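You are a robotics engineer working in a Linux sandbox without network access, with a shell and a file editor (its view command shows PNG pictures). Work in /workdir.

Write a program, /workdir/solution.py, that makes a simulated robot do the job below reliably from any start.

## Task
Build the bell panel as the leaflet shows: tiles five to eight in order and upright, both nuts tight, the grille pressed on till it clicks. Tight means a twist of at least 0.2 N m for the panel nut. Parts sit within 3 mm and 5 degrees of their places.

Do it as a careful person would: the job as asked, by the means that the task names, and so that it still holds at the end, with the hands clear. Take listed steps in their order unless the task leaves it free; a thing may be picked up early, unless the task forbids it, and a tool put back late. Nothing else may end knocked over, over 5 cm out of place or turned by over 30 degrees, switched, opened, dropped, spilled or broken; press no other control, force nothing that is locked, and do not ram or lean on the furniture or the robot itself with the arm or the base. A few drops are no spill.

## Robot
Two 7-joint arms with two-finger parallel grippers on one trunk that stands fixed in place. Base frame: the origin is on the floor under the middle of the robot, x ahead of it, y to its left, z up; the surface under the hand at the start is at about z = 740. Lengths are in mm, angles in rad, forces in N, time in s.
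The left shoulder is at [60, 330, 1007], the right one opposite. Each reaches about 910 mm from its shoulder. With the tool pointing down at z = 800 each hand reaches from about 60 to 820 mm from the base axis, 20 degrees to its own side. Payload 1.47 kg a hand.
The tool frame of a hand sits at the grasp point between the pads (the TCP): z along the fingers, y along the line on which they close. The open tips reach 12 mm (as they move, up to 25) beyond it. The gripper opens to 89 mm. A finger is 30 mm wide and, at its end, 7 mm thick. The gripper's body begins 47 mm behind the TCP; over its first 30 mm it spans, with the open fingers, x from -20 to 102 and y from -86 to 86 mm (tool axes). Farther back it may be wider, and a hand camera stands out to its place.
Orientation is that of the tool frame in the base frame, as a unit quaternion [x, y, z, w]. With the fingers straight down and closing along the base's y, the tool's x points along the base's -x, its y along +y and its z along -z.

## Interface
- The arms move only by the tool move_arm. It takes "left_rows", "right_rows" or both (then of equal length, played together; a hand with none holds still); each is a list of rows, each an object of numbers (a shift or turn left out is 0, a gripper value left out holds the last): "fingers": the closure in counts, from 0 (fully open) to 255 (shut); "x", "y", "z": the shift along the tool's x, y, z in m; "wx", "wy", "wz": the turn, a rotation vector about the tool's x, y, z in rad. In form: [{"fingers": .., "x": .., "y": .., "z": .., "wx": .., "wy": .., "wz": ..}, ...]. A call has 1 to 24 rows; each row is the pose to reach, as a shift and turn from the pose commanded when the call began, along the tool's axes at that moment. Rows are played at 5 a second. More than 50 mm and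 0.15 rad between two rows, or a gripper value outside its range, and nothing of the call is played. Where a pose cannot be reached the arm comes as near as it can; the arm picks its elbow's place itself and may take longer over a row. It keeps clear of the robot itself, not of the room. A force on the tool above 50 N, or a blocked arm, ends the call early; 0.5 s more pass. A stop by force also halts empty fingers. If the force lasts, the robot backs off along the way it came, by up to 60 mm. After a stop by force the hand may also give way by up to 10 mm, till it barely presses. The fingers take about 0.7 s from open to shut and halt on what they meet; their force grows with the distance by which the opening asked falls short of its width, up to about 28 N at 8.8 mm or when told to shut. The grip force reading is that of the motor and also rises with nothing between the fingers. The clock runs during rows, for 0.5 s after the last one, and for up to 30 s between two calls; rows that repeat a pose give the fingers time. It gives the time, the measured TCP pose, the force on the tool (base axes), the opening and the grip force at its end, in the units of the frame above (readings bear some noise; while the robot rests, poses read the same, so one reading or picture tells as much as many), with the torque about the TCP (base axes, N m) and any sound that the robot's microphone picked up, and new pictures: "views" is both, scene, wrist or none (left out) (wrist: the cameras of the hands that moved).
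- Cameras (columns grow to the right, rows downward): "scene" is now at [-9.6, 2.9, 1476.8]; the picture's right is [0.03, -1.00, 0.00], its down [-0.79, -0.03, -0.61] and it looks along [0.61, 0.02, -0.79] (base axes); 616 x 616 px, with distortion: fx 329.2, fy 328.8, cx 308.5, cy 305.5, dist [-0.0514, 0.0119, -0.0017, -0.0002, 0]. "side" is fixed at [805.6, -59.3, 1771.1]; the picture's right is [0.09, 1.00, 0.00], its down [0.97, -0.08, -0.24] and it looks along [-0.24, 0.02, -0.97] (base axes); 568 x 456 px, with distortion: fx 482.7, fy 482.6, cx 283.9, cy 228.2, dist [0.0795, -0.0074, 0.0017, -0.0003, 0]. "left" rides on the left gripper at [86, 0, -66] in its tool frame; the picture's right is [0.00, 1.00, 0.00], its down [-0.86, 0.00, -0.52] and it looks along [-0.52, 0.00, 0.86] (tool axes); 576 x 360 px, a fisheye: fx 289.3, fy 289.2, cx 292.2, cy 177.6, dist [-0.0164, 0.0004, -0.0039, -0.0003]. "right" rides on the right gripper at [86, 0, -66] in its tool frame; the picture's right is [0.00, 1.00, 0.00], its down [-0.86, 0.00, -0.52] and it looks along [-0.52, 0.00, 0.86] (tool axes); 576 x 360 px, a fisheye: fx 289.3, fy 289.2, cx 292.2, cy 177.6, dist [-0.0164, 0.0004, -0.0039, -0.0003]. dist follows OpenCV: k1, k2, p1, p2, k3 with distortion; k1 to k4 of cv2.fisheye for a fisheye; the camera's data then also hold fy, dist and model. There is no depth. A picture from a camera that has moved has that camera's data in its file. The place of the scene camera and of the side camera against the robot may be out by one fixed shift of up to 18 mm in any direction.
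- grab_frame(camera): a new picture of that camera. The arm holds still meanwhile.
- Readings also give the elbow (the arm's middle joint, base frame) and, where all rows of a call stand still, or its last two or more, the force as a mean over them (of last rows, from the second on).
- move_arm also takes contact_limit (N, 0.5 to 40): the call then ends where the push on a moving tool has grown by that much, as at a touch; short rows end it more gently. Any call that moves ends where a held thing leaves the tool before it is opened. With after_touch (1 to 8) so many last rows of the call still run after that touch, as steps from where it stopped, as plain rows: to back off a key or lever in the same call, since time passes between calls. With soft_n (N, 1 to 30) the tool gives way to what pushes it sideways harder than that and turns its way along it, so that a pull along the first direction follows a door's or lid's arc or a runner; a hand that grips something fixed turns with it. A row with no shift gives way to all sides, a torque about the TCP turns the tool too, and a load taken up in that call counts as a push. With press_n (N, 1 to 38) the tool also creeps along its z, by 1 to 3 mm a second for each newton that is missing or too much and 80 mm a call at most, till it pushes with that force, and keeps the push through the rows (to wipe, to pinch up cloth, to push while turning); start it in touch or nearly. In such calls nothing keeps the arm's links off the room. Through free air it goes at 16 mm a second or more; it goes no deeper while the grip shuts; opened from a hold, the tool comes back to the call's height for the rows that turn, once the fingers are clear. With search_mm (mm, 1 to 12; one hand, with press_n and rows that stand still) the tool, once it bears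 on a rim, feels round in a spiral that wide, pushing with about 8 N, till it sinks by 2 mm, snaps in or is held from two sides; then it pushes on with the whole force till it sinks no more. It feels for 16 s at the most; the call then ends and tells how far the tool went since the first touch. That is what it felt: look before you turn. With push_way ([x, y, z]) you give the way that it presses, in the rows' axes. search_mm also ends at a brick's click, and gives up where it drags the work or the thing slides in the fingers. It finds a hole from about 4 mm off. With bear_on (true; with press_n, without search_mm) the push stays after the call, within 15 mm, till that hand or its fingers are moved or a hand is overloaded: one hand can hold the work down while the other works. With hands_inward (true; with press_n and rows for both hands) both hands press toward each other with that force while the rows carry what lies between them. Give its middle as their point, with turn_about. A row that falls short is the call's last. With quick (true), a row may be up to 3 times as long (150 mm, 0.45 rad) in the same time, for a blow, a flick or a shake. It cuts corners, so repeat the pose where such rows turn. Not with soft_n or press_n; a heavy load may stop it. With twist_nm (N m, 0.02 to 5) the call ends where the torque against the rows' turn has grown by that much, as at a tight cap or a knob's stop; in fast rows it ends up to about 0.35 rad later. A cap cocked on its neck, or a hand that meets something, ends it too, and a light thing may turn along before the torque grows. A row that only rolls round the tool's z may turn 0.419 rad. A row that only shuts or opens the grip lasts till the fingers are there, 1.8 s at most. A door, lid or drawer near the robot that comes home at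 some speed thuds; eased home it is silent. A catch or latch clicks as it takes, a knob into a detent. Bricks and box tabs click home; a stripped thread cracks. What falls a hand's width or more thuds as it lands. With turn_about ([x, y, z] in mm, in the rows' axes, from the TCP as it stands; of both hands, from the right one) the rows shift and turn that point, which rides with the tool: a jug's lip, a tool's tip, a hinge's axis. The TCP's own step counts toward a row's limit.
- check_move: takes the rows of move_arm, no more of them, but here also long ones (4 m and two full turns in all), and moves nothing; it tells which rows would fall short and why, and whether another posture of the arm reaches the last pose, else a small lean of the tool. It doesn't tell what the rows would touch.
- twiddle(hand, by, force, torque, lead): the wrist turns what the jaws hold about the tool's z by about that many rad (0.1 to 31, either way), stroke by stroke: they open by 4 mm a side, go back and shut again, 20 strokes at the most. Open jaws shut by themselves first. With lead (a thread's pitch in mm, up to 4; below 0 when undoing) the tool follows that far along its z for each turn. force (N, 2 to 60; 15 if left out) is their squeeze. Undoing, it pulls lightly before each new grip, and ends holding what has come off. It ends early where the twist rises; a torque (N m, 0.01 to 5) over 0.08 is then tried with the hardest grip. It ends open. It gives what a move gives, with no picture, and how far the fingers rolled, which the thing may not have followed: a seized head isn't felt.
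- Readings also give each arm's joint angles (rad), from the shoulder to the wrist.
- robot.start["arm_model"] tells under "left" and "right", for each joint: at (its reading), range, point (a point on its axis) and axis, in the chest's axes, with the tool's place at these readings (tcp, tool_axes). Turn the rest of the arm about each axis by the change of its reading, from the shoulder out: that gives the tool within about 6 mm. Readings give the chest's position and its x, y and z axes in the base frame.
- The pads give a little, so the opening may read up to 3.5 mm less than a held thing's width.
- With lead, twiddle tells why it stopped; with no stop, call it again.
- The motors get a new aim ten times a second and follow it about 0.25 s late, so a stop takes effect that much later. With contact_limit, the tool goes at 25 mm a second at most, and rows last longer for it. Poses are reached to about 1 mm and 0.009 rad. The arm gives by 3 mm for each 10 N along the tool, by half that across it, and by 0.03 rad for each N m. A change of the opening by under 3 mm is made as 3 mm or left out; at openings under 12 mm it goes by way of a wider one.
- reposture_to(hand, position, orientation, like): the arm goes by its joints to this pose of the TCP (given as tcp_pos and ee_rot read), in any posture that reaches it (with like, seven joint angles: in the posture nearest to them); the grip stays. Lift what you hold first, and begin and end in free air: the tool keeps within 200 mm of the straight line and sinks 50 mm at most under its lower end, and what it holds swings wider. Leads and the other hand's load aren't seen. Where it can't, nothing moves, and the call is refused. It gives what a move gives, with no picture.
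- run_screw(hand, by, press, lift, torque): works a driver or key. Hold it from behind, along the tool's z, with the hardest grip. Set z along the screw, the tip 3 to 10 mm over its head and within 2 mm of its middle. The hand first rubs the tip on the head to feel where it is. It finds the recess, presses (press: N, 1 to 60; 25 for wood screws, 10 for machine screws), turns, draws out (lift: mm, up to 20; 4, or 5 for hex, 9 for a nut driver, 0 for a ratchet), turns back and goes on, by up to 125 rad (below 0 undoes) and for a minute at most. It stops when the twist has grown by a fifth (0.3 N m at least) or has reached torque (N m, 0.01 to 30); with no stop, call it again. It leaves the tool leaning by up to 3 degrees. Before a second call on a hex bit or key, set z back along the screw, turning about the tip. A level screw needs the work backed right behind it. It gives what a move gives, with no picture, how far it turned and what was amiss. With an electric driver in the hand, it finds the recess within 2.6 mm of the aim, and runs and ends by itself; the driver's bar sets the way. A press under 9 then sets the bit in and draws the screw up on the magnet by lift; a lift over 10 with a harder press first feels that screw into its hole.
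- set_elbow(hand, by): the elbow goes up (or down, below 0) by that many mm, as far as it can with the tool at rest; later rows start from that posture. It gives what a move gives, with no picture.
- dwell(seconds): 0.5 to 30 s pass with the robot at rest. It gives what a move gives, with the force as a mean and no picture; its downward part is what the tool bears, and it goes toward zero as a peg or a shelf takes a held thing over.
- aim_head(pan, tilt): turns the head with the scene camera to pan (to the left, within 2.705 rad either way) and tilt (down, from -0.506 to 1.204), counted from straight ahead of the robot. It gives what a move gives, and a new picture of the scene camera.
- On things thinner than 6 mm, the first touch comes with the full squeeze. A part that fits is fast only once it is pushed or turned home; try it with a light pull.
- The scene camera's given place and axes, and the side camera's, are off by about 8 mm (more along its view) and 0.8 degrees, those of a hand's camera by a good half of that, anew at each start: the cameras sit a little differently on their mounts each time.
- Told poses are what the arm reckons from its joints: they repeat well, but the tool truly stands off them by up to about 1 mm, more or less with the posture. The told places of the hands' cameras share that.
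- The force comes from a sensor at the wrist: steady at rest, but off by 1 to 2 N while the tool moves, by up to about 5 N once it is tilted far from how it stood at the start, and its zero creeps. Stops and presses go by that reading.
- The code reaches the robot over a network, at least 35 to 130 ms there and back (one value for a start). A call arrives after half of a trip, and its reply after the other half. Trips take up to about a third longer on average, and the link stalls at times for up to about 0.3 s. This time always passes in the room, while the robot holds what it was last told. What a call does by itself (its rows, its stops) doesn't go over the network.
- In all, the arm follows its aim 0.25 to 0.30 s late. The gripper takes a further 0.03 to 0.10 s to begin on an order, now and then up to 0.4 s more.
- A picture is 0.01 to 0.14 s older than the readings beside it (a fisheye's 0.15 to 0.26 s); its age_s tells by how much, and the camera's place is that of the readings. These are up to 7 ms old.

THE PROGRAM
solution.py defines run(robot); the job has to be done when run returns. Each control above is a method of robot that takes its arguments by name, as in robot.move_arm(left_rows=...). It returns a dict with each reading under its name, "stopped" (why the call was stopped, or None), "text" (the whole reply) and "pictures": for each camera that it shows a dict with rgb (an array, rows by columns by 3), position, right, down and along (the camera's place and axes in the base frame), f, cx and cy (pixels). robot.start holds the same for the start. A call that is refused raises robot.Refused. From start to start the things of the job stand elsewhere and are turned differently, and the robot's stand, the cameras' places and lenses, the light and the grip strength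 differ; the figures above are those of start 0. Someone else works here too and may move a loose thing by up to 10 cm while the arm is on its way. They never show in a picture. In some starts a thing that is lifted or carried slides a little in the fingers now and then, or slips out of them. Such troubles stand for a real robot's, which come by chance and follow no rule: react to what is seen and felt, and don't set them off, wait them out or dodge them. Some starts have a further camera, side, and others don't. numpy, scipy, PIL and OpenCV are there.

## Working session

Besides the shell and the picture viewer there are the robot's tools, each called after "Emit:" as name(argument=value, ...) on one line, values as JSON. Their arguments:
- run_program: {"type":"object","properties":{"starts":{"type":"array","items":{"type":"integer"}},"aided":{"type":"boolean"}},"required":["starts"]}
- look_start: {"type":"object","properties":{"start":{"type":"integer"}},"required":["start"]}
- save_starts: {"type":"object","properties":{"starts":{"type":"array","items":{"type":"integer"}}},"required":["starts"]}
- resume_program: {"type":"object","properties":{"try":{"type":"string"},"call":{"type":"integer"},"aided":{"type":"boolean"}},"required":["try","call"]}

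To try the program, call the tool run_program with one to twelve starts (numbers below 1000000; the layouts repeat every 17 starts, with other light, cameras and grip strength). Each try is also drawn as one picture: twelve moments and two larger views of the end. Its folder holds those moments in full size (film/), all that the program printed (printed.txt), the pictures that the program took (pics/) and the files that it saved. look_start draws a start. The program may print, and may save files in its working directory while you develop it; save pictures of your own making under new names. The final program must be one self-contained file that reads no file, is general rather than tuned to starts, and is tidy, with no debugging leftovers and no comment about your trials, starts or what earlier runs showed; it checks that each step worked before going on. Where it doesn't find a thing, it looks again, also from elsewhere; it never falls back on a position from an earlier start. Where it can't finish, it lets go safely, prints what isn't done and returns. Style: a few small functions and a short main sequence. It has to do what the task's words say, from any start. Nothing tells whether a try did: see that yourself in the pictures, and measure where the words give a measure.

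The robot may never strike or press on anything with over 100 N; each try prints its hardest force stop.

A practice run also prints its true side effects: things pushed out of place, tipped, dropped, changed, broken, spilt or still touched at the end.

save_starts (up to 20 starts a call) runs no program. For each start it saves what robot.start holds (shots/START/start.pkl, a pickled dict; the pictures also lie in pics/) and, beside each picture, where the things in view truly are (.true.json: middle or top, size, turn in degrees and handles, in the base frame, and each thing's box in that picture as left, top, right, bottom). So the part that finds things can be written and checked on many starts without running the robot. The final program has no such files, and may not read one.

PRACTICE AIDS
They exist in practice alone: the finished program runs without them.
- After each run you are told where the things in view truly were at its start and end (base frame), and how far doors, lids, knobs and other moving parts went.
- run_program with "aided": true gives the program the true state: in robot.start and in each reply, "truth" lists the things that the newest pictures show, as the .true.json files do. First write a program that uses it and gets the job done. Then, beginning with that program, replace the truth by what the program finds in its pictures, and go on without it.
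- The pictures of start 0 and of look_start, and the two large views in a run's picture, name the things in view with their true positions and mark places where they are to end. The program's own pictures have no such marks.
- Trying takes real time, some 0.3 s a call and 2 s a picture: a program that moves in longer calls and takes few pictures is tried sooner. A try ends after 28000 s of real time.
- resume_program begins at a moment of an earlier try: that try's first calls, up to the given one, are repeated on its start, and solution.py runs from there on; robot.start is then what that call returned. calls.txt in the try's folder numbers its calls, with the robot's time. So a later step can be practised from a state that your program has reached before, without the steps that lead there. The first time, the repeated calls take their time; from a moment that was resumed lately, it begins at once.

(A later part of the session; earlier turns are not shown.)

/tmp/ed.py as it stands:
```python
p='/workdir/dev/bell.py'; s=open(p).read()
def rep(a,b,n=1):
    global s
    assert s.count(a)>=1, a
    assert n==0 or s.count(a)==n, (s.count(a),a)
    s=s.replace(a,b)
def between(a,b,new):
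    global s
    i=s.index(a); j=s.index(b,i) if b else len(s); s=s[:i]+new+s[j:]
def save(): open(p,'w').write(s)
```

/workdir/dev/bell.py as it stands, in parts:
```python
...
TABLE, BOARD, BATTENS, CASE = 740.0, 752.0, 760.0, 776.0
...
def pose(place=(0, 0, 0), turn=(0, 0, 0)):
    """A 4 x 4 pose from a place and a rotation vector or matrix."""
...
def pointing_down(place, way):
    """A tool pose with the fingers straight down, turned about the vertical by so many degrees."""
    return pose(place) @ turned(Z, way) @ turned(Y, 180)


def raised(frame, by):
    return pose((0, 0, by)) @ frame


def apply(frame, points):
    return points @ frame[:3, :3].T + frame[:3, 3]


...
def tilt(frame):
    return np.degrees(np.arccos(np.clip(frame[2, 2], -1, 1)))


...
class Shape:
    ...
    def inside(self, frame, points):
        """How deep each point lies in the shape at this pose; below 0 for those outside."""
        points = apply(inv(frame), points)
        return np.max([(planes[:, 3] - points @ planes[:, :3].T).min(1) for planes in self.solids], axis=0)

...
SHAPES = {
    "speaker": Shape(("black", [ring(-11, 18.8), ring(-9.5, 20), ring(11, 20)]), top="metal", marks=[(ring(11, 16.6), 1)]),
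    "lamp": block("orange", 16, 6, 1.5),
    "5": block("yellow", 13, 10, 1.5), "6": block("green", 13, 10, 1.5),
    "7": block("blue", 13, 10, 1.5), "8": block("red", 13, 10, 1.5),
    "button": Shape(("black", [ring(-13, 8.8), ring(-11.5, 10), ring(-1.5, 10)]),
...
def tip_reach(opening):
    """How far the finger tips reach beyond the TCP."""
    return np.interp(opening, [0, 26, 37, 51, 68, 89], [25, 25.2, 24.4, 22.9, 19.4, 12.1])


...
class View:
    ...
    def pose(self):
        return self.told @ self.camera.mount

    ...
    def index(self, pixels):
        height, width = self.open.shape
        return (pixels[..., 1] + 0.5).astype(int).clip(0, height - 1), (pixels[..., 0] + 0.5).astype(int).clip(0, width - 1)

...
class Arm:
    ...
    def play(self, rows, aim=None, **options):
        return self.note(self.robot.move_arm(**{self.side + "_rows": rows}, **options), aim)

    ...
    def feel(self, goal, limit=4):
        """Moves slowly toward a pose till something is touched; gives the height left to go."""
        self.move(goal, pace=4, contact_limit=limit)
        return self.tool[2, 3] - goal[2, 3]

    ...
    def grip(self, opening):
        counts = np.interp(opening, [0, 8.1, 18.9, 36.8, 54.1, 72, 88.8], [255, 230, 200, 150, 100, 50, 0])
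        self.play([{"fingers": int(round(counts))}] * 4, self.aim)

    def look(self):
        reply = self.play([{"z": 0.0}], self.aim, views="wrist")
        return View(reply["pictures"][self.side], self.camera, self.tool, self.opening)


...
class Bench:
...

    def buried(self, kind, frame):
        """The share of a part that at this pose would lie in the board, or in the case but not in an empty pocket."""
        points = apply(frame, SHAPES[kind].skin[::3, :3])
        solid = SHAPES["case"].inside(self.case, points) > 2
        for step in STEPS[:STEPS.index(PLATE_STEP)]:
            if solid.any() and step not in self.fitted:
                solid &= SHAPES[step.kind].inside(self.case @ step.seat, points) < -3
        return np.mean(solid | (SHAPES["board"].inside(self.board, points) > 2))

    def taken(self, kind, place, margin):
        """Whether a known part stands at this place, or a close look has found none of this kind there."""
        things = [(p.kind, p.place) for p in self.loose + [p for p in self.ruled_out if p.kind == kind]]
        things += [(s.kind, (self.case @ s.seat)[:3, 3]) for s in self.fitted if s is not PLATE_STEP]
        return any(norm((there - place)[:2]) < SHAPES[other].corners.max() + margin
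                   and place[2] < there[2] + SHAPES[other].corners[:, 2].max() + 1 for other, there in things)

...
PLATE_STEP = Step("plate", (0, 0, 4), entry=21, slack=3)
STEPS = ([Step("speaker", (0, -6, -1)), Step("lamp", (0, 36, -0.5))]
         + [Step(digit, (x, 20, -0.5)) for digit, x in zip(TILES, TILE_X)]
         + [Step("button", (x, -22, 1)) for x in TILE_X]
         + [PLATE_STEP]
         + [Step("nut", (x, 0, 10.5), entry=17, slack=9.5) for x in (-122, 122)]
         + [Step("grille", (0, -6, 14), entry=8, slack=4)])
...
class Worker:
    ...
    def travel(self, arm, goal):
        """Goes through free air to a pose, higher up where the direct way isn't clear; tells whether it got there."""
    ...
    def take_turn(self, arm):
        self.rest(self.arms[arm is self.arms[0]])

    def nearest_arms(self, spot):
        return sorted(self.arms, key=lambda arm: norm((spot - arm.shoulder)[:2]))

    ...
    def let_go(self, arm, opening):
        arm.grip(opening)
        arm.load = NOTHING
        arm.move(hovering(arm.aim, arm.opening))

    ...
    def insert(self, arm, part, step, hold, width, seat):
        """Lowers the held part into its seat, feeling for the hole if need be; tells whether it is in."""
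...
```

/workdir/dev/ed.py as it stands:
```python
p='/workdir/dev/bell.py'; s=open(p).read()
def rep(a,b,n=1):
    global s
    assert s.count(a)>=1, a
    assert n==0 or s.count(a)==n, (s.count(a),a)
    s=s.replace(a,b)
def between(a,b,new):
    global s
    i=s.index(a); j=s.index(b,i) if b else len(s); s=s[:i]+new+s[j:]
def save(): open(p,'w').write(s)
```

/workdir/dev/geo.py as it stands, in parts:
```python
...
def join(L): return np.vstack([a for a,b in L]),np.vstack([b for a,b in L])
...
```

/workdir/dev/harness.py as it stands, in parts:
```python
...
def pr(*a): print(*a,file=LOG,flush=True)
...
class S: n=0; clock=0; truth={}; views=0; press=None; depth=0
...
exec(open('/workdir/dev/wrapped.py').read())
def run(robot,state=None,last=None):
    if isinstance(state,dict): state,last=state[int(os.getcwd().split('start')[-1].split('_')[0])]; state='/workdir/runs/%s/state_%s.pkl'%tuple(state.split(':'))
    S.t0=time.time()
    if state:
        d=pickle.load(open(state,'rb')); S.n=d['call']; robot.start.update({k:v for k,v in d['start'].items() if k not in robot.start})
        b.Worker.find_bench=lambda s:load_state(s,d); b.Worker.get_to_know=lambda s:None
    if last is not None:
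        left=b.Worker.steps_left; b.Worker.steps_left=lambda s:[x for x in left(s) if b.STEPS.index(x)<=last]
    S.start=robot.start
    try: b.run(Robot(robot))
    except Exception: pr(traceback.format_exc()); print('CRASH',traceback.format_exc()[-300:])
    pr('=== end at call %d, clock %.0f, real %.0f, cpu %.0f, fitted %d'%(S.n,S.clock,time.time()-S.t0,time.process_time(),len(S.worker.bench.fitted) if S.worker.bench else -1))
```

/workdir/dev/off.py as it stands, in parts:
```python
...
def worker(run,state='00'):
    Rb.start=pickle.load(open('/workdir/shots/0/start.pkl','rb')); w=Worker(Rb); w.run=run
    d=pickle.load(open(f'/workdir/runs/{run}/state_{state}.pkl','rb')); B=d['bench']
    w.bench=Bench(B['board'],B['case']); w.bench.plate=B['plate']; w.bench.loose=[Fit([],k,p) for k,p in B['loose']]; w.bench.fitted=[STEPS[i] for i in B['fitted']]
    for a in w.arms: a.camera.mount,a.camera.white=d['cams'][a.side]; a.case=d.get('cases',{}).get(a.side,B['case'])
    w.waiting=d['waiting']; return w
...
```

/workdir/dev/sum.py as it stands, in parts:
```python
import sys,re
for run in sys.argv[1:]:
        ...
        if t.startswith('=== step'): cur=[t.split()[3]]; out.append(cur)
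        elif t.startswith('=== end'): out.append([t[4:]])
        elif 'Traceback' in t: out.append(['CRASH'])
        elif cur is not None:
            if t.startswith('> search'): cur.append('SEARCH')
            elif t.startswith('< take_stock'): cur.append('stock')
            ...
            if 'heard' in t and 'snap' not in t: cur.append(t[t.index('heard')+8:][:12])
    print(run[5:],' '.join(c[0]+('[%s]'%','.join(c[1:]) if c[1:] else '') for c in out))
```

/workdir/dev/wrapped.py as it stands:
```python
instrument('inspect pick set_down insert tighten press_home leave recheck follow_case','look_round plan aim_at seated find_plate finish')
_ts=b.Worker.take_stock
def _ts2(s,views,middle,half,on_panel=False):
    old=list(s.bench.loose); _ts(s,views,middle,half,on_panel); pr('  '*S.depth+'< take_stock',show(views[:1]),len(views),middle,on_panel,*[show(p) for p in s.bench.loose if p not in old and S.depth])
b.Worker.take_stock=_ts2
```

```bash
cd /workdir && python3 dev/sum.py runs/016*; grep -v '^ *\.' runs/016_start50/log.txt | cut -c1-200 | grep -v 'look_round\|leave' | head -50
```

```text
016_start50 button[stock,stock,stock,stock,stock,stock,stock,stock,stock,stock,stock,stock,stock] plate end at call 664, clock 1261, real 526, cpu 87, fitted 11
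=== step 9 button at call 354, clock 0, real 0, cpu 1, rss 87
> inspect (step-button)
  < take_stock (v0) 8 [ 580.  -230.4  752. ] False <grille [ 743.2 -293.7  756.7] T25 y94 e0.89 p0.94 err [ 0.2 -0.7 -0.3] true T25 y-172> <nut [ 574.1 -198.3  758.5] T0 y-3 e0.83 p0.85 err [ 0.1 -0.3
  < take_stock (v0) 8 [ 580.  -230.4  752. ] True
  < take_stock (v8) 8 [580.6 229.6 752. ] False
  < take_stock (v8) 8 [580.6 229.6 752. ] True
  < take_stock (v16) 24 [ 580.  -230.4  752. ] False <grille [ 742.9 -293.8  757.1] T25 y88 e0.94 p0.92 err [-0.1 -0.8  0.1] true T25 y-172> <nut [ 446.1 -221.3  758.5] T0 y-1 e0.77 p0.85 err [ 0.1 -0
  < take_stock (v16) 24 [ 580.  -230.4  752. ] True <button [613.9 -90.4 765. ] T176 y0 e0.94 p0.67 err [  0.9 -37.4 -12. ] true T0 y-165>
< inspect  <button [613.5 -90.8 765.2] T178 y-0 e0.88 p0.81 err [  0.5 -37.8 -11.8] true T0 y-165> cpu34
< plan (<button [613.5 -90.8 765.2] T178 y-0 e0.88 p0.81 err [  0.5 -37.8 -11.8] true T0 y-165>, step-button) None cpu7
> inspect (step-button)
  < take_stock (v44) 8 [ 580.  -230.4  752. ] False <grille [ 743.5 -293.6  756.3] T25 y92 e0.89 p0.95 err [ 0.5 -0.6 -0.7] true T25 y-172> <nut [ 574.1 -198.3  758.5] T0 y-3 e0.83 p0.85 err [ 0.1 -0.
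  < take_stock (v44) 8 [ 580.  -230.4  752. ] True
  < take_stock (v52) 8 [580.6 229.6 752. ] False
  < take_stock (v52) 8 [580.6 229.6 752. ] True
  < take_stock (v60) 24 [ 580.  -230.4  752. ] False <grille [ 742.9 -293.8  757.4] T25 y88 e0.93 p0.93 err [-0.1 -0.8  0.4] true T25 y-172> <nut [ 445.9 -221.2  758.5] T0 y57 e0.77 p0.85 err [-0.1 -0
  < take_stock (v60) 24 [ 580.  -230.4  752. ] True
  < take_stock (v84) 24 [580.6 229.6 752. ] False <button [410.1 335.7 753. ] T0 y1 e0.68 p0.59 err [ 0.1 -0.3  0. ] true T0 y106>
< inspect  <button [410.  335.4 753. ] T0 y-4 e0.64 p0.82 err [-0.  -0.6  0. ] true T0 y106> cpu43
< plan (<button [410.  335.4 753. ] T0 y-4 e0.64 p0.82 err [-0.  -0.6  0. ] true T0 y106>, step-button) (True, 13, left, [ 0.   0.  28.1] T180 y60, 16, [611.8 -90.8 777. ] T0 y-0)
> pick (left, <button [410.  335.4 753. ] T0 y-4 e0.64 p0.82 err [-0.  -0.6  0. ] true T0 y106>, [ 0.   0.  28.1] T180 y60, 16, 13)
< pick  [ 0.2  0.3 28.3] T180 y60
> insert (left, <button [410.  335.4 753. ] T0 y-4 e0.64 p0.82 err [  1.   -0.6 -70. ] true T0 y106>, step-button, [ 0.2  0.3 28.3] T180 y60, 16, [611.8 -90.8 777. ] T0 y-0)
  < aim_at (left, <button [410.  335.4 753. ] T0 y-4 e0.64 p0.82 err [-203.   245.4  -24. ] true T0 y-172>, [ 0.2  0.3 28.3] T180 y60, [611.8 -90.8 777. ] T0 y-0) ([ 0.3  0.4 28.2] T179 y60, [612.1 -9
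< insert  True
  < seated ((v113), step-button) True
< finish (left, step-button) True
=== step 10 plate at call 628, clock 1194, real 466, cpu 85, rss 345
> recheck ()
  < seated ((v114, v115, v116, v117), step-speaker) True
  < seated ((v114, v115, v116, v117), step-lamp) True
  < seated ((v114, v115, v116, v117), step-5) True
  < seated ((v114, v115, v116, v117), step-6) True
  < seated ((v114, v115, v116, v117), step-7) True
  < seated ((v114, v115, v116, v117), step-8) True
  < seated ((v114, v115, v116, v117), step-button) True
  < seated ((v114, v115, v116, v117), step-button) True
  < seated ((v114, v115, v116, v117), step-button) True
  < seated ((v114, v115, v116, v117), step-button) True
< recheck  True
> inspect (step-plate)
  < find_plate ((v118, v119, v120, v121)) <plate [485.4  -0.2 764. ] T0 y-90 e0.79 p0.82 err [ 0.4 -0.2 -4. ] true T0 y-90>
< inspect  <plate [485.4  -0.2 764. ] T0 y-90 e0.79 p0.82 err [ 0.4 -0.2 -4. ] true T0 y-90>
< plan (<plate [485.4  -0.2 764. ] T0 y-90 e0.79 p0.82 err [ 0.4 -0.2 -4. ] true T0 y-90>, step-plate) (True, 13, left, [ 0.  -6.  25.6] T180 y90, 49, [634.1  -0.9 780. ] T0 y-90)
> pick (left, <plate [485.4  -0.2 764. ] T0 y-90 e0.79 p0.82 err [ 0.4 -0.2 -4. ] true T0 y-90>, [ 0.  -6.  25.6] T180 y90, 49, 13)
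< pick  [ 0.  -5.8 25.6] T180 y90
> insert (left, <plate [485.4  -0.2 764. ] T0 y-90 e0.79 p0.82 err [  0.4  -0.2 -54. ] true T0 y-90>, step-plate, [ 0.  -5.8 25.6] T180 y90, 49, [634.1  -0.9 780. ] T0 y-90)
  < aim_at (left, <plate [485.4  -0.2 764. ] T0 y-90 e0.79 p0.82 err [-148.6   -0.2  -54. ] true T0 y-90>, [ 0.  -5.8 25.6] T180 y90, [634.1  -0.9 780. ] T0 y-90) ([ 0.  -5.1 24.9] T180 y90, [634.1  -
< insert  True
  < seated ((v123), step-plate) True
```

Emit:
resume_program(try="015_start42", call=461, aided=true)

```text
start 42: the program ran to its end; ended at 1417 s after 97 calls; force stops 0; side effects: none; picture: runs/017_start42/film.png
truly, at the start (base frame, mm): door speaker middle [427.0, -187.0, 763.0], turned -163.0 degrees; panel lamp middle [620.0, -324.0, 746.0], turned 140.0 degrees; flat five tile middle [677.0, 431.0, 753.0], turned -85.0 degrees; bell button middle [583.0, 347.0, 765.0], turned -122.0 degrees; flat six tile middle [651.0, 321.0, 763.0], turned -40.0 degrees; bell button middle [708.0, -26.0, 765.0], turned 176.0 degrees; flat seven tile middle [764.0, 54.0, 753.0], turned -68.0 degrees; bell button middle [717.0, 301.0, 765.0], turned 41.0 degrees; flat eight tile middle [611.0, 267.0, 763.0], turned 28.0 degrees; bell button middle [532.0, 306.0, 765.0], turned -119.0 degrees; bell face plate middle [485.0, 50.0, 768.0], turned -90.0 degrees; panel nut middle [551.0, -128.0, 758.0], turned 117.0 degrees; panel nut middle [614.0, -183.0, 758.0], turned -75.0 degrees; speaker grille middle [750.0, -158.0, 755.0], turned 110.0 degrees; brown work board middle [580.0, 50.0, 750.0], turned -90.0 degrees; bell panel case middle [635.0, 50.0, 774.0], turned -90.0 degrees
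truly, at the end (base frame, mm): door speaker middle [629.0, 50.0, 775.0], turned -162.0 degrees; panel lamp middle [671.0, 50.0, 775.0], turned -89.0 degrees; flat five tile middle [655.0, 140.0, 775.0], turned -90.0 degrees; bell button middle [613.0, -40.0, 777.0], turned -129.0 degrees; flat six tile middle [655.0, 102.0, 775.0], turned -90.0 degrees; bell button middle [613.0, 103.0, 777.0], turned -150.0 degrees; flat seven tile middle [655.0, -1.0, 775.0], turned -90.0 degrees; bell button middle [613.0, -2.0, 777.0], turned 47.0 degrees; flat eight tile middle [655.0, -39.0, 775.0], turned -90.0 degrees; bell button middle [613.0, 140.0, 777.0], turned -120.0 degrees; bell face plate middle [634.0, 50.0, 784.0], turned -90.0 degrees; panel nut middle [635.0, 172.0, 786.0], turned 106.0 degrees; panel nut middle [635.0, -72.0, 786.0], turned -90.0 degrees; speaker grille middle [751.0, -158.0, 754.0], turned 110.0 degrees; bell panel case middle [635.0, 50.0, 774.0], turned -90.0 degrees; brown work board middle [580.0, 50.0, 750.0], turned -90.0 degrees
truly, parts that move: letter box door of flat 8 turns from 0 (shut) to 88 (open) degrees: 0 at the start, 0 to 0 on the way, 0 at the end; letter flap of flat 8 turns from 0 (shut) to 80 (open) degrees: -0 at the start, -0 to -0 on the way, -0 at the end; letter box lock of flat 7 turns from 0 (shut) to 90 (open) degrees: 0 at the start, 0 to 0 on the way, 0 at the end; letter box door of flat 7 turns from 0 (shut) to 88 (open) degrees: 0 at the start, 0 to 0 on the way, 0 at the end
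CRASH , line 753, in closing_lines
    lines = [unit(np.cross(Z, part.pose[:3, 2]))] + [part.pose[:3, 2]] * (70 < tilt(part.pose) < 110)
                                                    ~~~~~~~~~~~~~~~~~~~^~~~~~~~~~~~~~~~~~~~~~~~~~~~~~
TypeError: can't multiply sequence by non-int of type 'numpy.bool'
```

```bash
cd /workdir && cat > /tmp/edit.py <<'E'
exec(open('/workdir/dev/ed.py').read())
rep('''[part.pose[:3, 2]] * (70 < tilt(part.pose) < 110)''','''[line for line in lines if abs(line @ part.pose[:3, 2]) > 0.9]''')
between('    def buried(','    def taken(','''    def buried(self, kind, frame):
        """The share of a part that at this pose would lie in the board, or in the case but not in an empty pocket."""
        points = apply(frame, SHAPES[kind].skin[::3, :3])
        floors = [("board", self.board, 2, BOARD), ("case", self.case, 2, CASE)]
        floors += [(s.kind, self.case @ s.seat, -3, CASE - 12) for s in STEPS[:STEPS.index(PLATE_STEP)] if s not in self.fitted]
        floor = np.full(len(points), TABLE)
        for thing, where, margin, level in floors:
            floor[SHAPES[thing].inside(where, points * (1, 1, 0) + (where[2, 3] - 6) * Z) > margin] = level
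        return np.mean(points[:, 2] < floor - 2)

''')
save()
E
python3 /tmp/edit.py; sed -n '/> tighten/,/< finish/p' runs/017_start42/log.txt | sed -e 's/STOP stopped in row [0-9]* (.* hand): /STOP /' -e "s/{'by': 5.2, 'torque': 0.3}//" -e "s/{'contact_limit': 8}//" | cut -c1-170; tail -1 runs/017_start42/log.txt
```

```text
  > tighten (left, [634.5 172.1 786.5] T0 y-90)
    .484 t911 move l [634.6 172.7 834.8] o36.8 F[ 0.  -0.3 -0.1] j7 1.8 j3 -0.0   
    .485 t913 move l [634.2 171.5 813.3] o36.8 F[ 0.  -0.4  0.5] j7 1.8 j3 -0.0   
    .486 t932 twid l [634.2 172.  813.1] o38.8 F[-0.3 -0.2  0.6] j7 -0.1 j3 0.3   ODD {'fingers rolled': 5.201, 'strokes': 3}
    .487 t933 move l [634.4 172.4 813.6] o38.8 F[-0.2 -0.1  0.2] j7 -0.1 j3 0.3   
    .488 t952 twid l [634.7 172.  812.9] o38.8 F[ 0.1 -0.3  0.1] j7 -2.0 j3 0.6   ODD {'fingers rolled': 5.201, 'strokes': 3}
    .489 t953 move l [634.6 172.  813.8] o38.8 F[-0.4 -0.3  0.7] j7 -2.0 j3 0.6   
    .490 t980 twid l [634.8 171.5 813.1] o38.8 F[ 0.  -0.4  0.6] j7 -1.0 j3 0.4   ODD {'fingers rolled': 5.201, 'strokes': 3}
    .491 t980 move l [634.2 171.8 813.8] o38.8 F[-0.2 -0.2  0.2] j7 -1.0 j3 0.4   
    .492 t999 twid l [634.7 170.9 813.5] o38.8 F[ 0.  -0.4  0.1] j7 -2.9 j3 0.7   ODD {'fingers rolled': 5.201, 'strokes': 3}
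    .493 t1000 move l [635.  172.  813.5] o38.8 F[ 0.  -0.6  0.5] j7 -2.9 j3 0.7   
    .494 t1027 twid l [634.6 171.9 812.6] o38.8 F[ 0.1 -0.2  0.4] j7 -1.9 j3 0.5   ODD {'fingers rolled': 5.201, 'strokes': 3}
    .495 t1028 move l [634.1 172.1 813.5] o38.8 F[-0.2 -0.6  0.4] j7 -1.9 j3 0.5   
    .496 t1054 twid l [634.1 171.9 813.7] o38.8 F[-0.2 -0.9  0.2] j7 -1.0 j3 0.3   ODD {'fingers rolled': 5.201, 'strokes': 3}
    .497 t1055 move l [634.1 171.9 813.7] o38.8 F[-0.4 -0.7  0.3] j7 -1.0 j3 0.3   
    .498 t1074 twid l [634.4 171.6 813.5] o38.8 F[-0.3 -0.5  0.4] j7 -2.9 j3 0.7   ODD {'fingers rolled': 5.201, 'strokes': 3}
    .499 t1075 move l [634.4 171.6 813.5] o38.8 F[-0.3 -0.5  0.4] j7 -2.9 j3 0.7   
    .500 t1097 twid l [634.2 171.3 813.3] o39.6 F[-0.2 -0.6  0.5] j7 -1.7 j3 0.4  STOP the twist at the wrist rose to the torque asked for ODD {'fingers rolled': 1.466, '
    .501 t1098 move l [634.6 172.4 813.4] o39.6 F[-0.1 -0.7  0.4] j7 -1.7 j3 0.4   
    .502 t1113 twid l [634.3 172.1 813.6] o38.4 F[-0.2 -0.4  0.4] j7 -1.7 j3 0.4  STOP the twist at the wrist rose to the torque asked for ODD {'fingers rolled': 0.995, '
  < tighten  True
  .503 t1114 move l [634.9 172.6 845. ] o38.4 F[ 0.  -0.5  0.2] j7 -1.7 j3 0.5   
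  .504 t1116 move l [634.4 172.1 844.5] o88.8 F[-0.1 -0.2  0.1] j7 -1.7 j3 0.5   
  .505 t1117 move l [634.4 172.1 844.5] o88.8 F[-0.1 -0.2  0.2] j7 -1.7 j3 0.5   
  < seated ((v5), step-nut) True
< finish (left, step-nut) True
  > tighten (right, [634.5 -70.6 786.5] T0 y-90)
    .528 t1158 move r [633.9 -70.4 834.6] o37.2 F[-0.6  0.1 -0.6] j7 -0.1 j3 0.0   
    .529 t1160 move r [634.7 -70.8 813.1] o37.2 F[-0.6 -0.2  0.1] j7 -0.1 j3 0.0   
    .530 t1178 twid r [634.4 -70.4 812.1] o38.0 F[-0.6 -0.2  0.1] j7 1.8 j3 -0.3   ODD {'fingers rolled': 5.201, 'strokes': 3}
    .531 t1179 move r [634.4 -70.2 814.1] o38.0 F[-0.3 -0.3  0.1] j7 1.8 j3 -0.3   
    .532 t1206 twid r [634.4 -70.5 812.7] o38.4 F[-0.3  0.   0.3] j7 0.8 j3 -0.1   ODD {'fingers rolled': 5.201, 'strokes': 3}
    .533 t1207 move r [634.5 -70.1 813.5] o38.4 F[-0.4 -0.1  0.3] j7 0.8 j3 -0.1   
    .534 t1226 twid r [634.3 -70.2 812.6] o38.4 F[-0.5 -0.5 -0.1] j7 2.7 j3 -0.5   ODD {'fingers rolled': 5.201, 'strokes': 3}
    .535 t1227 move r [634.3 -70.2 813.6] o38.4 F[-0.5 -0.3 -0.2] j7 2.7 j3 -0.5   
    .536 t1254 twid r [634.6 -69.5 812.2] o38.4 F[-0.6  0.   0.3] j7 1.7 j3 -0.2   ODD {'fingers rolled': 5.201, 'strokes': 3}
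    .537 t1254 move r [634.9 -70.8 814.3] o38.4 F[-0.5  0.1  0.1] j7 1.8 j3 -0.2   
    .538 t1281 twid r [634.2 -70.2 812.9] o38.4 F[-0.4  0.   0.2] j7 0.8 j3 -0.0   ODD {'fingers rolled': 5.201, 'strokes': 3}
    .539 t1282 move r [634.2 -70.4 813.7] o38.4 F[-0.1 -0.1  0.1] j7 0.8 j3 -0.0   
    .540 t1301 twid r [633.8 -70.7 812.4] o38.4 F[-0.4 -0.2  0.5] j7 2.7 j3 -0.4   ODD {'fingers rolled': 5.201, 'strokes': 3}
    .541 t1302 move r [635.2 -70.2 813.9] o38.4 F[-0.3 -0.4  0.2] j7 2.7 j3 -0.4   
    .542 t1329 twid r [634.5 -69.7 812.7] o38.4 F[-0.3  0.   0.2] j7 1.7 j3 -0.2   ODD {'fingers rolled': 5.201, 'strokes': 3}
    .543 t1330 move r [634.9 -70.9 813.5] o38.4 F[-0.3 -0.2  0.3] j7 1.7 j3 -0.2   
    .544 t1363 twid r [634.4 -70.1 813.2] o38.4 F[-0.3 -0.2  0.1] j7 1.2 j3 -0.1  STOP the twist at the wrist rose to the torque asked for ODD {'fingers rolled': 2.496, '
    .545 t1364 move r [634.4 -70.4 813.5] o38.4 F[-0.5  0.   0.5] j7 1.2 j3 -0.1   
    .546 t1400 twid r [634.2 -70.4 813.8] o38.4 F[-0.5 -0.2  0.3] j7 1.7 j3 -0.2  STOP the twist at the wrist rose to the torque asked for ODD {'fingers rolled': 3.299, '
  < tighten  True
  .547 t1401 move r [633.9 -69.7 844.6] o38.4 F[-0.6  0.   0.5] j7 1.7 j3 -0.2   
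  .548 t1403 move r [633.9 -69.7 844.6] o88.8 F[-0.5  0.   0.4] j7 1.7 j3 -0.2   
  .549 t1403 move r [633.9 -69.7 844.6] o88.8 F[-0.5  0.   0.4] j7 1.7 j3 -0.2   
  < seated ((v11), step-nut) True
< finish (right, step-nut) True
=== end at call 558, clock 1417, real 1229, cpu 7, fitted 13
```

```bash
cd /workdir && cat >> dev/harness.py <<'E'
    if nuts and len(S.worker.bench.fitted)==14: check_nuts(S.worker)
def check_nuts(w):
    for step in b.STEPS[11:13]:
        arm=w.nearest_arms((w.bench.case@step.seat)[:3,3])[0]; w.take_turn(arm); seat=arm.case@step.seat
        def yaw():
            arm.look(); return [t['yaw'] for t in S.truth if t['name']=='panel nut' and np.linalg.norm(t['centre']-seat[:3,3])<10]
        bearing=np.degrees(np.arctan2(*(seat[:3,3]-arm.shoulder)[1::-1]))+180
        arm.grip(37); tool=b.pointing_down(seat[:3,3]+(1.6+b.tip_reach(26))*b.Z,bearing)
        w.travel(arm,b.raised(tool,30)); arm.feel(tool); arm.grip(0); y0=yaw(); out=[]
        for k in range(10):
            r=arm.play([{'wz':-0.004*(1+k//3)}]*3); out.append('%.2f'%r[arm.side+'_ft_torque'][2])
        pr('NUTCHECK',y0,yaw(),*out)
        w.let_go(arm,37)
E
sed -i 's/def run(robot,state=None,last=None):/def run(robot,state=None,last=None,nuts=False):/' dev/harness.py
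sed -i "s/elif t.startswith('=== end'): out.append(\[t\[4:\]\])/elif t.startswith('=== end'): out.append([t[4:]]); cur=None\n        elif t.startswith('NUTCHECK'): out.append([t])/; s/if t.startswith('> search'): cur.append('SEARCH')/if t.startswith('> follow_case'): cur.append('FOLLOW')\n            elif t.startswith('< plan') and t.split(' cpu')[0].endswith('None'): cur.append('NOPLAN')\n            elif t.startswith('< plan') and re.search(r'\\\\((True|False), 6,',t): cur.append('narrow')\n            elif t.startswith('< recheck') and 'False' in t: cur.append('RECHECK')/" dev/sum.py
python3 - <<'E'
s=open('/workdir/dev/sum.py').read()
s=s.replace("','.join(c[1:])","','.join(k+('*%d'%n if (n:=len(list(g)))>1 else '') for k,g in itertools.groupby(c[1:]))").replace('import sys,re','import sys,re,itertools')
open('/workdir/dev/sum.py','w').write(s)
E
python3 dev/sum.py runs/016*
cat > solution.py <<'E'
import sys; sys.path.insert(0,'/workdir/dev')
import harness
def run(robot): harness.run(robot,nuts=True)
E
```

```text
016_start50 button[stock*6,NOPLAN,stock*7] plate end at call 664, clock 1261, real 526, cpu 87, fitted 11
```

Emit:
run_program(starts=[52,54,57,58,60,61], aided=true)

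```text
start 52: the program ran to its end; ended at 1423 s after 558 calls; force stops 0; side effects: none; picture: runs/018_start52/film.png
truly, at the start (base frame, mm): door speaker middle [322.0, -281.0, 763.0], turned -76.0 degrees; panel lamp middle [588.0, -213.0, 763.0], turned -122.0 degrees; flat five tile middle [340.0, 365.0, 763.0], turned 72.0 degrees; bell button middle [508.0, 391.0, 765.0], turned 68.0 degrees; flat six tile middle [538.0, 290.0, 763.0], turned 23.0 degrees; bell button middle [379.0, 431.0, 750.0], turned -175.0 degrees; flat seven tile middle [621.0, 111.0, 763.0], turned 26.0 degrees; bell button middle [533.0, 245.0, 765.0], turned -166.0 degrees; flat eight tile middle [364.0, 299.0, 763.0], turned -6.0 degrees; bell button middle [434.0, 306.0, 765.0], turned 61.0 degrees; bell face plate middle [385.0, 50.0, 768.0], turned -90.0 degrees; panel nut middle [615.0, -292.0, 758.0], turned -140.0 degrees; panel nut middle [309.0, -116.0, 749.0], turned 15.0 degrees; speaker grille middle [456.0, -247.0, 758.0], turned -16.0 degrees; brown work board middle [480.0, 50.0, 750.0], turned -90.0 degrees; bell panel case middle [535.0, 50.0, 774.0], turned -90.0 degrees
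truly, at the end (base frame, mm): door speaker middle [528.0, 50.0, 775.0], turned -75.0 degrees; panel lamp middle [571.0, 50.0, 775.0], turned -90.0 degrees; flat five tile middle [555.0, 139.0, 775.0], turned -90.0 degrees; bell button middle [513.0, -3.0, 777.0], turned 68.0 degrees; flat six tile middle [555.0, 102.0, 775.0], turned -90.0 degrees; bell button middle [513.0, -40.0, 777.0], turned 157.0 degrees; flat seven tile middle [555.0, -2.0, 775.0], turned -90.0 degrees; bell button middle [513.0, 140.0, 777.0], turned -173.0 degrees; flat eight tile middle [555.0, -41.0, 775.0], turned -90.0 degrees; bell button middle [512.0, 101.0, 777.0], turned 69.0 degrees; bell face plate middle [534.0, 49.0, 784.0], turned -90.0 degrees; panel nut middle [535.0, -72.0, 786.0], turned -148.0 degrees; panel nut middle [534.0, 172.0, 786.0], turned 2.0 degrees; speaker grille middle [528.0, 49.0, 790.0], turned -18.0 degrees; bell panel case middle [535.0, 50.0, 774.0], turned -90.0 degrees; brown work board middle [480.0, 50.0, 750.0], turned -90.0 degrees
truly, parts that move: letter box door of flat 8 turns from 0 (shut) to 88 (open) degrees: 0 at the start, 0 to 0 on the way, 0 at the end; letter flap of flat 8 turns from 0 (shut) to 80 (open) degrees: -0 at the start, -0 to -0 on the way, -0 at the end; letter box lock of flat 7 turns from 0 (shut) to 90 (open) degrees: 0 at the start, 0 to 0 on the way, 0 at the end; letter box door of flat 7 turns from 0 (shut) to 88 (open) degrees: 0 at the start, 0 to 0 on the way, 0 at the end
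The bell panel is built.

start 54: the program ran to its end; ended at 1600 s after 578 calls; force stops 0; side effects: none; picture: runs/018_start54/film.png
truly, at the start (base frame, mm): door speaker middle [630.0, -272.0, 763.0], turned -14.0 degrees; panel lamp middle [561.0, -365.0, 763.0], turned -95.0 degrees; flat five tile middle [295.0, 133.0, 750.0], turned -20.0 degrees; bell button middle [476.0, 231.0, 765.0], turned -84.0 degrees; flat six tile middle [662.0, 49.0, 753.0], turned 130.0 degrees; bell button middle [620.0, 289.0, 765.0], turned 97.0 degrees; flat seven tile middle [628.0, 148.0, 763.0], turned 73.0 degrees; bell button middle [544.0, 207.0, 765.0], turned 165.0 degrees; flat eight tile middle [364.0, 187.0, 763.0], turned 59.0 degrees; bell button middle [571.0, 280.0, 765.0], turned 104.0 degrees; bell face plate middle [385.0, -50.0, 768.0], turned -90.0 degrees; panel nut middle [455.0, -306.0, 758.0], turned 144.0 degrees; panel nut middle [512.0, -277.0, 758.0], turned 47.0 degrees; speaker grille middle [315.0, -236.0, 756.0], turned -111.0 degrees; bell panel case middle [535.0, -50.0, 774.0], turned -90.0 degrees; brown work board middle [480.0, -50.0, 750.0], turned -90.0 degrees
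truly, at the end (base frame, mm): door speaker middle [529.0, -50.0, 775.0], turned -17.0 degrees; panel lamp middle [571.0, -50.0, 775.0], turned -90.0 degrees; flat five tile middle [555.0, 39.0, 775.0], turned -90.0 degrees; bell button middle [513.0, 2.0, 777.0], turned -91.0 degrees; flat six tile middle [555.0, 1.0, 775.0], turned -90.0 degrees; bell button middle [513.0, -140.0, 777.0], turned 90.0 degrees; flat seven tile middle [555.0, -103.0, 775.0], turned -90.0 degrees; bell button middle [513.0, 40.0, 777.0], turned 169.0 degrees; flat eight tile middle [555.0, -141.0, 775.0], turned -90.0 degrees; bell button middle [513.0, -102.0, 777.0], turned 98.0 degrees; bell face plate middle [535.0, -50.0, 784.0], turned -90.0 degrees; panel nut middle [534.0, -172.0, 786.0], turned 134.0 degrees; panel nut middle [535.0, 72.0, 786.0], turned 30.0 degrees; speaker grille middle [529.0, -50.0, 790.0], turned -114.0 degrees; bell panel case middle [535.0, -50.0, 774.0], turned -90.0 degrees; brown work board middle [480.0, -50.0, 750.0], turned -90.0 degrees
truly, parts that move: letter box door of flat 8 turns from 0 (shut) to 88 (open) degrees: 0 at the start, 0 to 0 on the way, 0 at the end; letter flap of flat 8 turns from 0 (shut) to 80 (open) degrees: -0 at the start, -0 to -0 on the way, -0 at the end; letter box door of flat 7 turns from 0 (shut) to 88 (open) degrees: 0 at the start, 0 to 0 on the way, 0 at the end; letter box lock of flat 7 turns from 0 (shut) to 90 (open) degrees: 0 at the start, 0 to 0 on the way, 0 at the end
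The bell panel is built.

start 57: the program ran to its end; ended at 2001 s after 767 calls; force stops 0; side effects: none; picture: runs/018_start57/film.png
truly, at the start (base frame, mm): door speaker middle [417.0, -211.0, 758.0], turned 158.0 degrees; panel lamp middle [597.0, -168.0, 763.0], turned -54.0 degrees; flat five tile middle [601.0, 524.0, 753.0], turned 159.0 degrees; bell button middle [553.0, 479.0, 765.0], turned -18.0 degrees; flat six tile middle [520.0, 321.0, 763.0], turned 39.0 degrees; bell button middle [328.0, 499.0, 749.0], turned -90.0 degrees; flat seven tile middle [670.0, 225.0, 763.0], turned 93.0 degrees; bell button middle [688.0, 463.0, 765.0], turned 35.0 degrees; flat eight tile middle [414.0, 428.0, 763.0], turned -68.0 degrees; bell button middle [569.0, 334.0, 765.0], turned 58.0 degrees; bell face plate middle [435.0, 150.0, 768.0], turned -90.0 degrees; panel nut middle [485.0, -152.0, 758.0], turned -173.0 degrees; panel nut middle [670.0, -3.0, 758.0], turned -135.0 degrees; speaker grille middle [506.0, -87.0, 758.0], turned 19.0 degrees; brown work board middle [530.0, 150.0, 750.0], turned -90.0 degrees; bell panel case middle [585.0, 150.0, 774.0], turned -90.0 degrees
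truly, at the end (base frame, mm): panel lamp middle [620.0, 149.0, 775.0], turned -91.0 degrees; flat five tile middle [605.0, 238.0, 775.0], turned -91.0 degrees; bell button middle [562.0, 201.0, 777.0], turned -15.0 degrees; flat six tile middle [604.0, 201.0, 775.0], turned -91.0 degrees; bell button middle [561.0, 59.0, 777.0], turned -40.0 degrees; flat seven tile middle [603.0, 97.0, 775.0], turned -91.0 degrees; bell button middle [561.0, 97.0, 777.0], turned 41.0 degrees; flat eight tile middle [602.0, 59.0, 775.0], turned -91.0 degrees; bell button middle [563.0, 239.0, 777.0], turned 51.0 degrees; bell face plate middle [584.0, 149.0, 784.0], turned -91.0 degrees; panel nut middle [582.0, 27.0, 786.0], turned 164.0 degrees; panel nut middle [585.0, 271.0, 786.0], turned -156.0 degrees; speaker grille middle [578.0, 149.0, 790.0], turned 17.0 degrees; bell panel case middle [583.0, 149.0, 774.0], turned -91.0 degrees; brown work board middle [530.0, 150.0, 750.0], turned -90.0 degrees; letter box door of flat 8 middle [392.0, -446.0, 1007.0], turned to 0.0 degrees (shut 0.0, open 88.0)
truly, parts that move: letter box door of flat 8 turns from 0 (shut) to 88 (open) degrees: 0 at the start, 0 to 0 on the way, 0 at the end; letter flap of flat 8 turns from 0 (shut) to 80 (open) degrees: -0 at the start, -0 to -0 on the way, -0 at the end; letter box lock of flat 8 turns from 0 (shut) to 90 (open) degrees: 0 at the start, 0 to 0 on the way, 0 at the end; letter box lock of flat 7 turns from 0 (shut) to 90 (open) degrees: 0 at the start, 0 to 0 on the way, 0 at the end; letter box door of flat 7 turns from 0 (shut) to 88 (open) degrees: 0 at the start, 0 to 0 on the way, 0 at the end
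The bell panel is built.

start 58: the program ran to its end; ended at 1362 s after 521 calls; force stops 0; side effects: none; picture: runs/018_start58/film.png
truly, at the start (base frame, mm): door speaker middle [507.0, -282.0, 763.0], turned 102.0 degrees; panel lamp middle [590.0, -368.0, 752.0], turned -14.0 degrees; flat five tile middle [538.0, 211.0, 763.0], turned 80.0 degrees; bell button middle [556.0, 326.0, 765.0], turned 58.0 degrees; flat six tile middle [393.0, 193.0, 763.0], turned 3.0 degrees; bell button middle [491.0, 243.0, 765.0], turned -34.0 degrees; flat seven tile middle [653.0, 385.0, 750.0], turned -10.0 degrees; bell button middle [443.0, 344.0, 765.0], turned -172.0 degrees; flat eight tile middle [471.0, 190.0, 763.0], turned 173.0 degrees; bell button middle [534.0, 167.0, 765.0], turned 142.0 degrees; bell face plate middle [435.0, 0.0, 768.0], turned -90.0 degrees; panel nut middle [561.0, -236.0, 758.0], turned 4.0 degrees; panel nut middle [487.0, -183.0, 758.0], turned 117.0 degrees; speaker grille middle [438.0, -355.0, 756.0], turned 95.0 degrees; brown work board middle [530.0, 0.0, 750.0], turned -90.0 degrees; bell panel case middle [585.0, 0.0, 774.0], turned -90.0 degrees
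truly, at the end (base frame, mm): door speaker middle [578.0, 0.0, 775.0], turned 102.0 degrees; panel lamp middle [621.0, 1.0, 775.0], turned -90.0 degrees; flat five tile middle [605.0, 90.0, 775.0], turned -90.0 degrees; bell button middle [563.0, -52.0, 777.0], turned 64.0 degrees; flat six tile middle [605.0, 52.0, 775.0], turned -90.0 degrees; bell button middle [563.0, 52.0, 777.0], turned -40.0 degrees; flat seven tile middle [605.0, -52.0, 775.0], turned -90.0 degrees; bell button middle [562.0, -90.0, 777.0], turned -165.0 degrees; flat eight tile middle [605.0, -90.0, 775.0], turned -90.0 degrees; bell button middle [562.0, 90.0, 777.0], turned 146.0 degrees; bell face plate middle [584.0, 1.0, 784.0], turned -90.0 degrees; panel nut middle [585.0, -122.0, 786.0], turned -12.0 degrees; panel nut middle [585.0, 122.0, 786.0], turned 109.0 degrees; speaker grille middle [578.0, 1.0, 790.0], turned 93.0 degrees; bell panel case middle [585.0, 0.0, 774.0], turned -90.0 degrees; brown work board middle [530.0, 0.0, 750.0], turned -90.0 degrees
truly, parts that move: letter box door of flat 8 turns from 0 (shut) to 88 (open) degrees: 0 at the start, 0 to 0 on the way, 0 at the end; letter flap of flat 8 turns from 0 (shut) to 80 (open) degrees: -0 at the start, -0 to -0 on the way, -0 at the end; letter box door of flat 7 turns from 0 (shut) to 88 (open) degrees: 0 at the start, 0 to 0 on the way, 0 at the end
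The bell panel is built.

start 60: the program ran to its end; ended at 1757 s after 749 calls; force stops 0; side effects: none; picture: runs/018_start60/film.png
truly, at the start (base frame, mm): door speaker middle [602.0, -31.0, 763.0], turned 61.0 degrees; panel lamp middle [476.0, -166.0, 763.0], turned 85.0 degrees; flat five tile middle [502.0, 354.0, 763.0], turned 7.0 degrees; bell button middle [461.0, 470.0, 765.0], turned 95.0 degrees; flat six tile middle [325.0, 439.0, 763.0], turned 2.0 degrees; bell button middle [524.0, 530.0, 750.0], turned 178.0 degrees; flat seven tile middle [400.0, 341.0, 763.0], turned -76.0 degrees; bell button middle [577.0, 487.0, 765.0], turned 30.0 degrees; flat eight tile middle [631.0, 82.0, 763.0], turned 5.0 degrees; bell button middle [553.0, 313.0, 765.0], turned -174.0 degrees; bell face plate middle [385.0, 150.0, 768.0], turned -90.0 degrees; panel nut middle [498.0, -31.0, 758.0], turned 86.0 degrees; panel nut middle [627.0, 27.0, 758.0], turned 88.0 degrees; speaker grille middle [335.0, -193.0, 755.0], turned 157.0 degrees; bell panel case middle [535.0, 150.0, 774.0], turned -90.0 degrees; brown work board middle [480.0, 150.0, 750.0], turned -90.0 degrees
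truly, at the end (base frame, mm): door speaker middle [528.0, 150.0, 775.0], turned 56.0 degrees; panel lamp middle [570.0, 150.0, 775.0], turned 90.0 degrees; flat five tile middle [554.0, 240.0, 775.0], turned -90.0 degrees; bell button middle [512.0, 202.0, 777.0], turned 97.0 degrees; flat six tile middle [554.0, 202.0, 775.0], turned -90.0 degrees; bell button middle [513.0, 60.0, 777.0], turned -101.0 degrees; flat seven tile middle [554.0, 98.0, 775.0], turned -91.0 degrees; bell button middle [512.0, 98.0, 777.0], turned 35.0 degrees; flat eight tile middle [554.0, 60.0, 775.0], turned -91.0 degrees; bell button middle [512.0, 240.0, 777.0], turned -178.0 degrees; bell face plate middle [535.0, 149.0, 784.0], turned -90.0 degrees; panel nut middle [535.0, 28.0, 786.0], turned 78.0 degrees; panel nut middle [534.0, 272.0, 786.0], turned 85.0 degrees; speaker grille middle [335.0, -194.0, 755.0], turned 157.0 degrees; letter box door of flat 8 middle [342.0, -446.0, 1007.0], turned to 0.0 degrees (shut 0.0, open 88.0); letter flap of flat 8 middle [342.0, -446.0, 1040.0], turned to -0.0 degrees (shut 0.0, open 80.0)
truly, parts that move: letter box door of flat 8 turns from 0 (shut) to 88 (open) degrees: 0 at the start, 0 to 0 on the way, 0 at the end; letter box door of flat 6 turns from 0 (shut) to 88 (open) degrees: 0 at the start, 0 to 0 on the way, 0 at the end; letter flap of flat 8 turns from 0 (shut) to 80 (open) degrees: -0 at the start, -0 to -0 on the way, -0 at the end; letter box lock of flat 7 turns from 0 (shut) to 90 (open) degrees: 0 at the start, 0 to 0 on the way, 0 at the end; letter box door of flat 7 turns from 0 (shut) to 88 (open) degrees: 0 at the start, 0 to 0 on the way, 0 at the end
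Stopped: it was not found
Not fitted: grille

start 61: the program ran to its end; ended at 1408 s after 555 calls; force stops 0; side effects: none; picture: runs/018_start61/film.png
truly, at the start (base frame, mm): door speaker middle [577.0, -67.0, 763.0], turned 54.0 degrees; panel lamp middle [440.0, -295.0, 763.0], turned -4.0 degrees; flat five tile middle [605.0, 429.0, 753.0], turned -110.0 degrees; bell button middle [440.0, 437.0, 749.0], turned 42.0 degrees; flat six tile middle [493.0, 351.0, 763.0], turned -107.0 degrees; bell button middle [574.0, 271.0, 765.0], turned 5.0 degrees; flat seven tile middle [378.0, 272.0, 763.0], turned 105.0 degrees; bell button middle [453.0, 264.0, 765.0], turned -133.0 degrees; flat eight tile middle [587.0, 359.0, 763.0], turned -1.0 degrees; bell button middle [321.0, 215.0, 765.0], turned 178.0 degrees; bell face plate middle [335.0, 50.0, 768.0], turned -90.0 degrees; panel nut middle [292.0, -262.0, 758.0], turned -161.0 degrees; panel nut middle [368.0, -198.0, 758.0], turned 95.0 degrees; speaker grille middle [268.0, -174.0, 758.0], turned 1.0 degrees; bell panel case middle [485.0, 50.0, 774.0], turned -90.0 degrees; brown work board middle [430.0, 50.0, 750.0], turned -90.0 degrees
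truly, at the end (base frame, mm): door speaker middle [479.0, 50.0, 775.0], turned 61.0 degrees; panel lamp middle [521.0, 50.0, 775.0], turned -90.0 degrees; flat five tile middle [505.0, 139.0, 775.0], turned -89.0 degrees; bell button middle [463.0, -40.0, 777.0], turned 70.0 degrees; flat six tile middle [505.0, 102.0, 775.0], turned -90.0 degrees; bell button middle [463.0, -2.0, 777.0], turned 7.0 degrees; flat seven tile middle [505.0, -2.0, 775.0], turned -90.0 degrees; bell button middle [463.0, 139.0, 777.0], turned -138.0 degrees; flat eight tile middle [505.0, -40.0, 775.0], turned -91.0 degrees; bell button middle [463.0, 102.0, 777.0], turned -179.0 degrees; bell face plate middle [485.0, 50.0, 784.0], turned -90.0 degrees; panel nut middle [485.0, -72.0, 786.0], turned -177.0 degrees; panel nut middle [485.0, 172.0, 786.0], turned 78.0 degrees; speaker grille middle [479.0, 50.0, 790.0], turned 1.0 degrees; bell panel case middle [485.0, 50.0, 774.0], turned -90.0 degrees; brown work board middle [430.0, 50.0, 750.0], turned -90.0 degrees
truly, parts that move: letter box door of flat 7 turns from 0 (shut) to 88 (open) degrees: 0 at the start, 0 to 0 on the way, 0 at the end; letter box door of flat 5 turns from 0 (shut) to 88 (open) degrees: 0 at the start, 0 to 0 on the way, 0 at the end; letter box door of flat 8 turns from 0 (shut) to 88 (open) degrees: 0 at the start, 0 to 0 on the way, 0 at the end; letter flap of flat 7 turns from 0 (shut) to 80 (open) degrees: -0 at the start, -0 to -0 on the way, -0 at the end
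The bell panel is built.
```

```bash
cd /workdir && python3 dev/sum.py runs/018*; sed -n '/=== step 13/,$p' runs/018_start60/log.txt | grep -v '^ *\.' | cut -c1-200 | grep -v 'look_round\|leave' | head -20
```

```text
018_start52 speaker[spiral] lamp 5 6 7 8[unseen] button button[spiral] button[unseen] button[shift] plate nut[shift] nut grille[spiral] end at call 521, clock 1370, real 2271, cpu 85, fitted 14 NUTCHECK [1.0] [2.0] 0.17 0.02 0.18 0.01 -0.04 0.10 0.00 -0.04 -0.05 -0.18 NUTCHECK [-149.0] [-148.0] -0.10 -0.01 0.01 -0.19 -0.20 -0.19 -0.21 -0.01 -0.17 -0.17
018_start54 speaker lamp 5[shift] 6[shift*2] 7 8 button button[spiral] button button plate[spiral] nut nut grille[shift,spiral,SLIP] end at call 541, clock 1544, real 2688, cpu 62, fitted 14 NUTCHECK [29.0] [30.0] -0.03 0.16 -0.16 -0.08 0.01 -0.02 -0.08 0.05 -0.10 -0.14 NUTCHECK [134.0] [134.0] 0.18 0.00 -0.04 -0.09 -0.04 -0.09 -0.02 -0.07 -0.10 -0.05
018_start57 speaker[stock] lamp[shift] 5[shift] 6 7 8 button button button button[shift,MISS*4,shift,MISS*4,shift*2,spiral,unseen] plate[spiral] nut nut[spiral,unseen*2,FOLLOW] grille[spiral,SLIP] end at call 731, clock 1952, real 3026, cpu 115, fitted 14 NUTCHECK [-157.0] [-156.0] -0.13 0.08 -0.03 0.11 0.06 -0.13 0.06 -0.10 0.07 0.04 NUTCHECK [161.0] [164.0] -0.16 -0.02 -0.17 -0.26 -0.31 0.00 -0.32 -0.31 -0.16 -0.13
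018_start58 speaker[spiral] lamp 5 6 7[shift] 8 button[spiral] button button button[spiral] plate nut nut grille[SLIP] end at call 484, clock 1304, real 2108, cpu 49, fitted 14 NUTCHECK [107.0] [109.0] -0.18 0.00 -0.28 0.01 -0.12 0.01 -0.07 -0.15 -0.32 -0.32 NUTCHECK [-13.0] [-12.0] -0.08 0.11 -0.01 -0.10 0.03 -0.15 -0.16 0.06 -0.08 0.02
018_start60 speaker lamp 5 6 7 8 button button button button[shift,ref*2] plate[SLIP,MISS] nut nut grille[stock*14] end at call 749, clock 1757, real 2556, cpu 109, fitted 13
018_start61 speaker lamp 5[shift,ref*2] 6 7 8 button button button button[shift,ref] plate nut nut[shift,spiral] grille[SLIP] end at call 518, clock 1353, real 2150, cpu 61, fitted 14 NUTCHECK [76.0] [78.0] -0.19 -0.22 0.03 -0.19 -0.12 -0.04 -0.17 -0.23 -0.26 -0.17 NUTCHECK [-178.0] [-177.0] -0.02 -0.20 0.05 -0.22 -0.09 0.00 -0.20 -0.20 -0.06 -0.07
=== step 13 grille at call 473, clock 1250, real 2120, cpu 63, rss 347
> inspect (step-grille)
  < take_stock (v124) 4 [ 352.  -190.   768.3] False
  < take_stock (v124) 4 [ 352.  -190.   768.3] True
  < take_stock (v128) 8 [480.1 -80.  752. ] False
  < take_stock (v128) 8 [480.1 -80.  752. ] True
  < take_stock (v136) 8 [480.3 380.  752. ] False
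  < take_stock (v136) 8 [480.3 380.  752. ] True
  < take_stock (v144) 24 [480.1 -80.  752. ] False
  < take_stock (v144) 24 [480.1 -80.  752. ] True
  < take_stock (v168) 24 [480.3 380.  752. ] False
  < take_stock (v168) 24 [480.3 380.  752. ] True
  < take_stock (v192) 24 [480.1 -80.  752. ] False
  < take_stock (v192) 24 [480.1 -80.  752. ] True
  < take_stock (v216) 24 [480.3 380.  752. ] False
  < take_stock (v216) 24 [480.3 380.  752. ] True
=== end at call 749, clock 1757, real 2556, cpu 109, fitted 13
```

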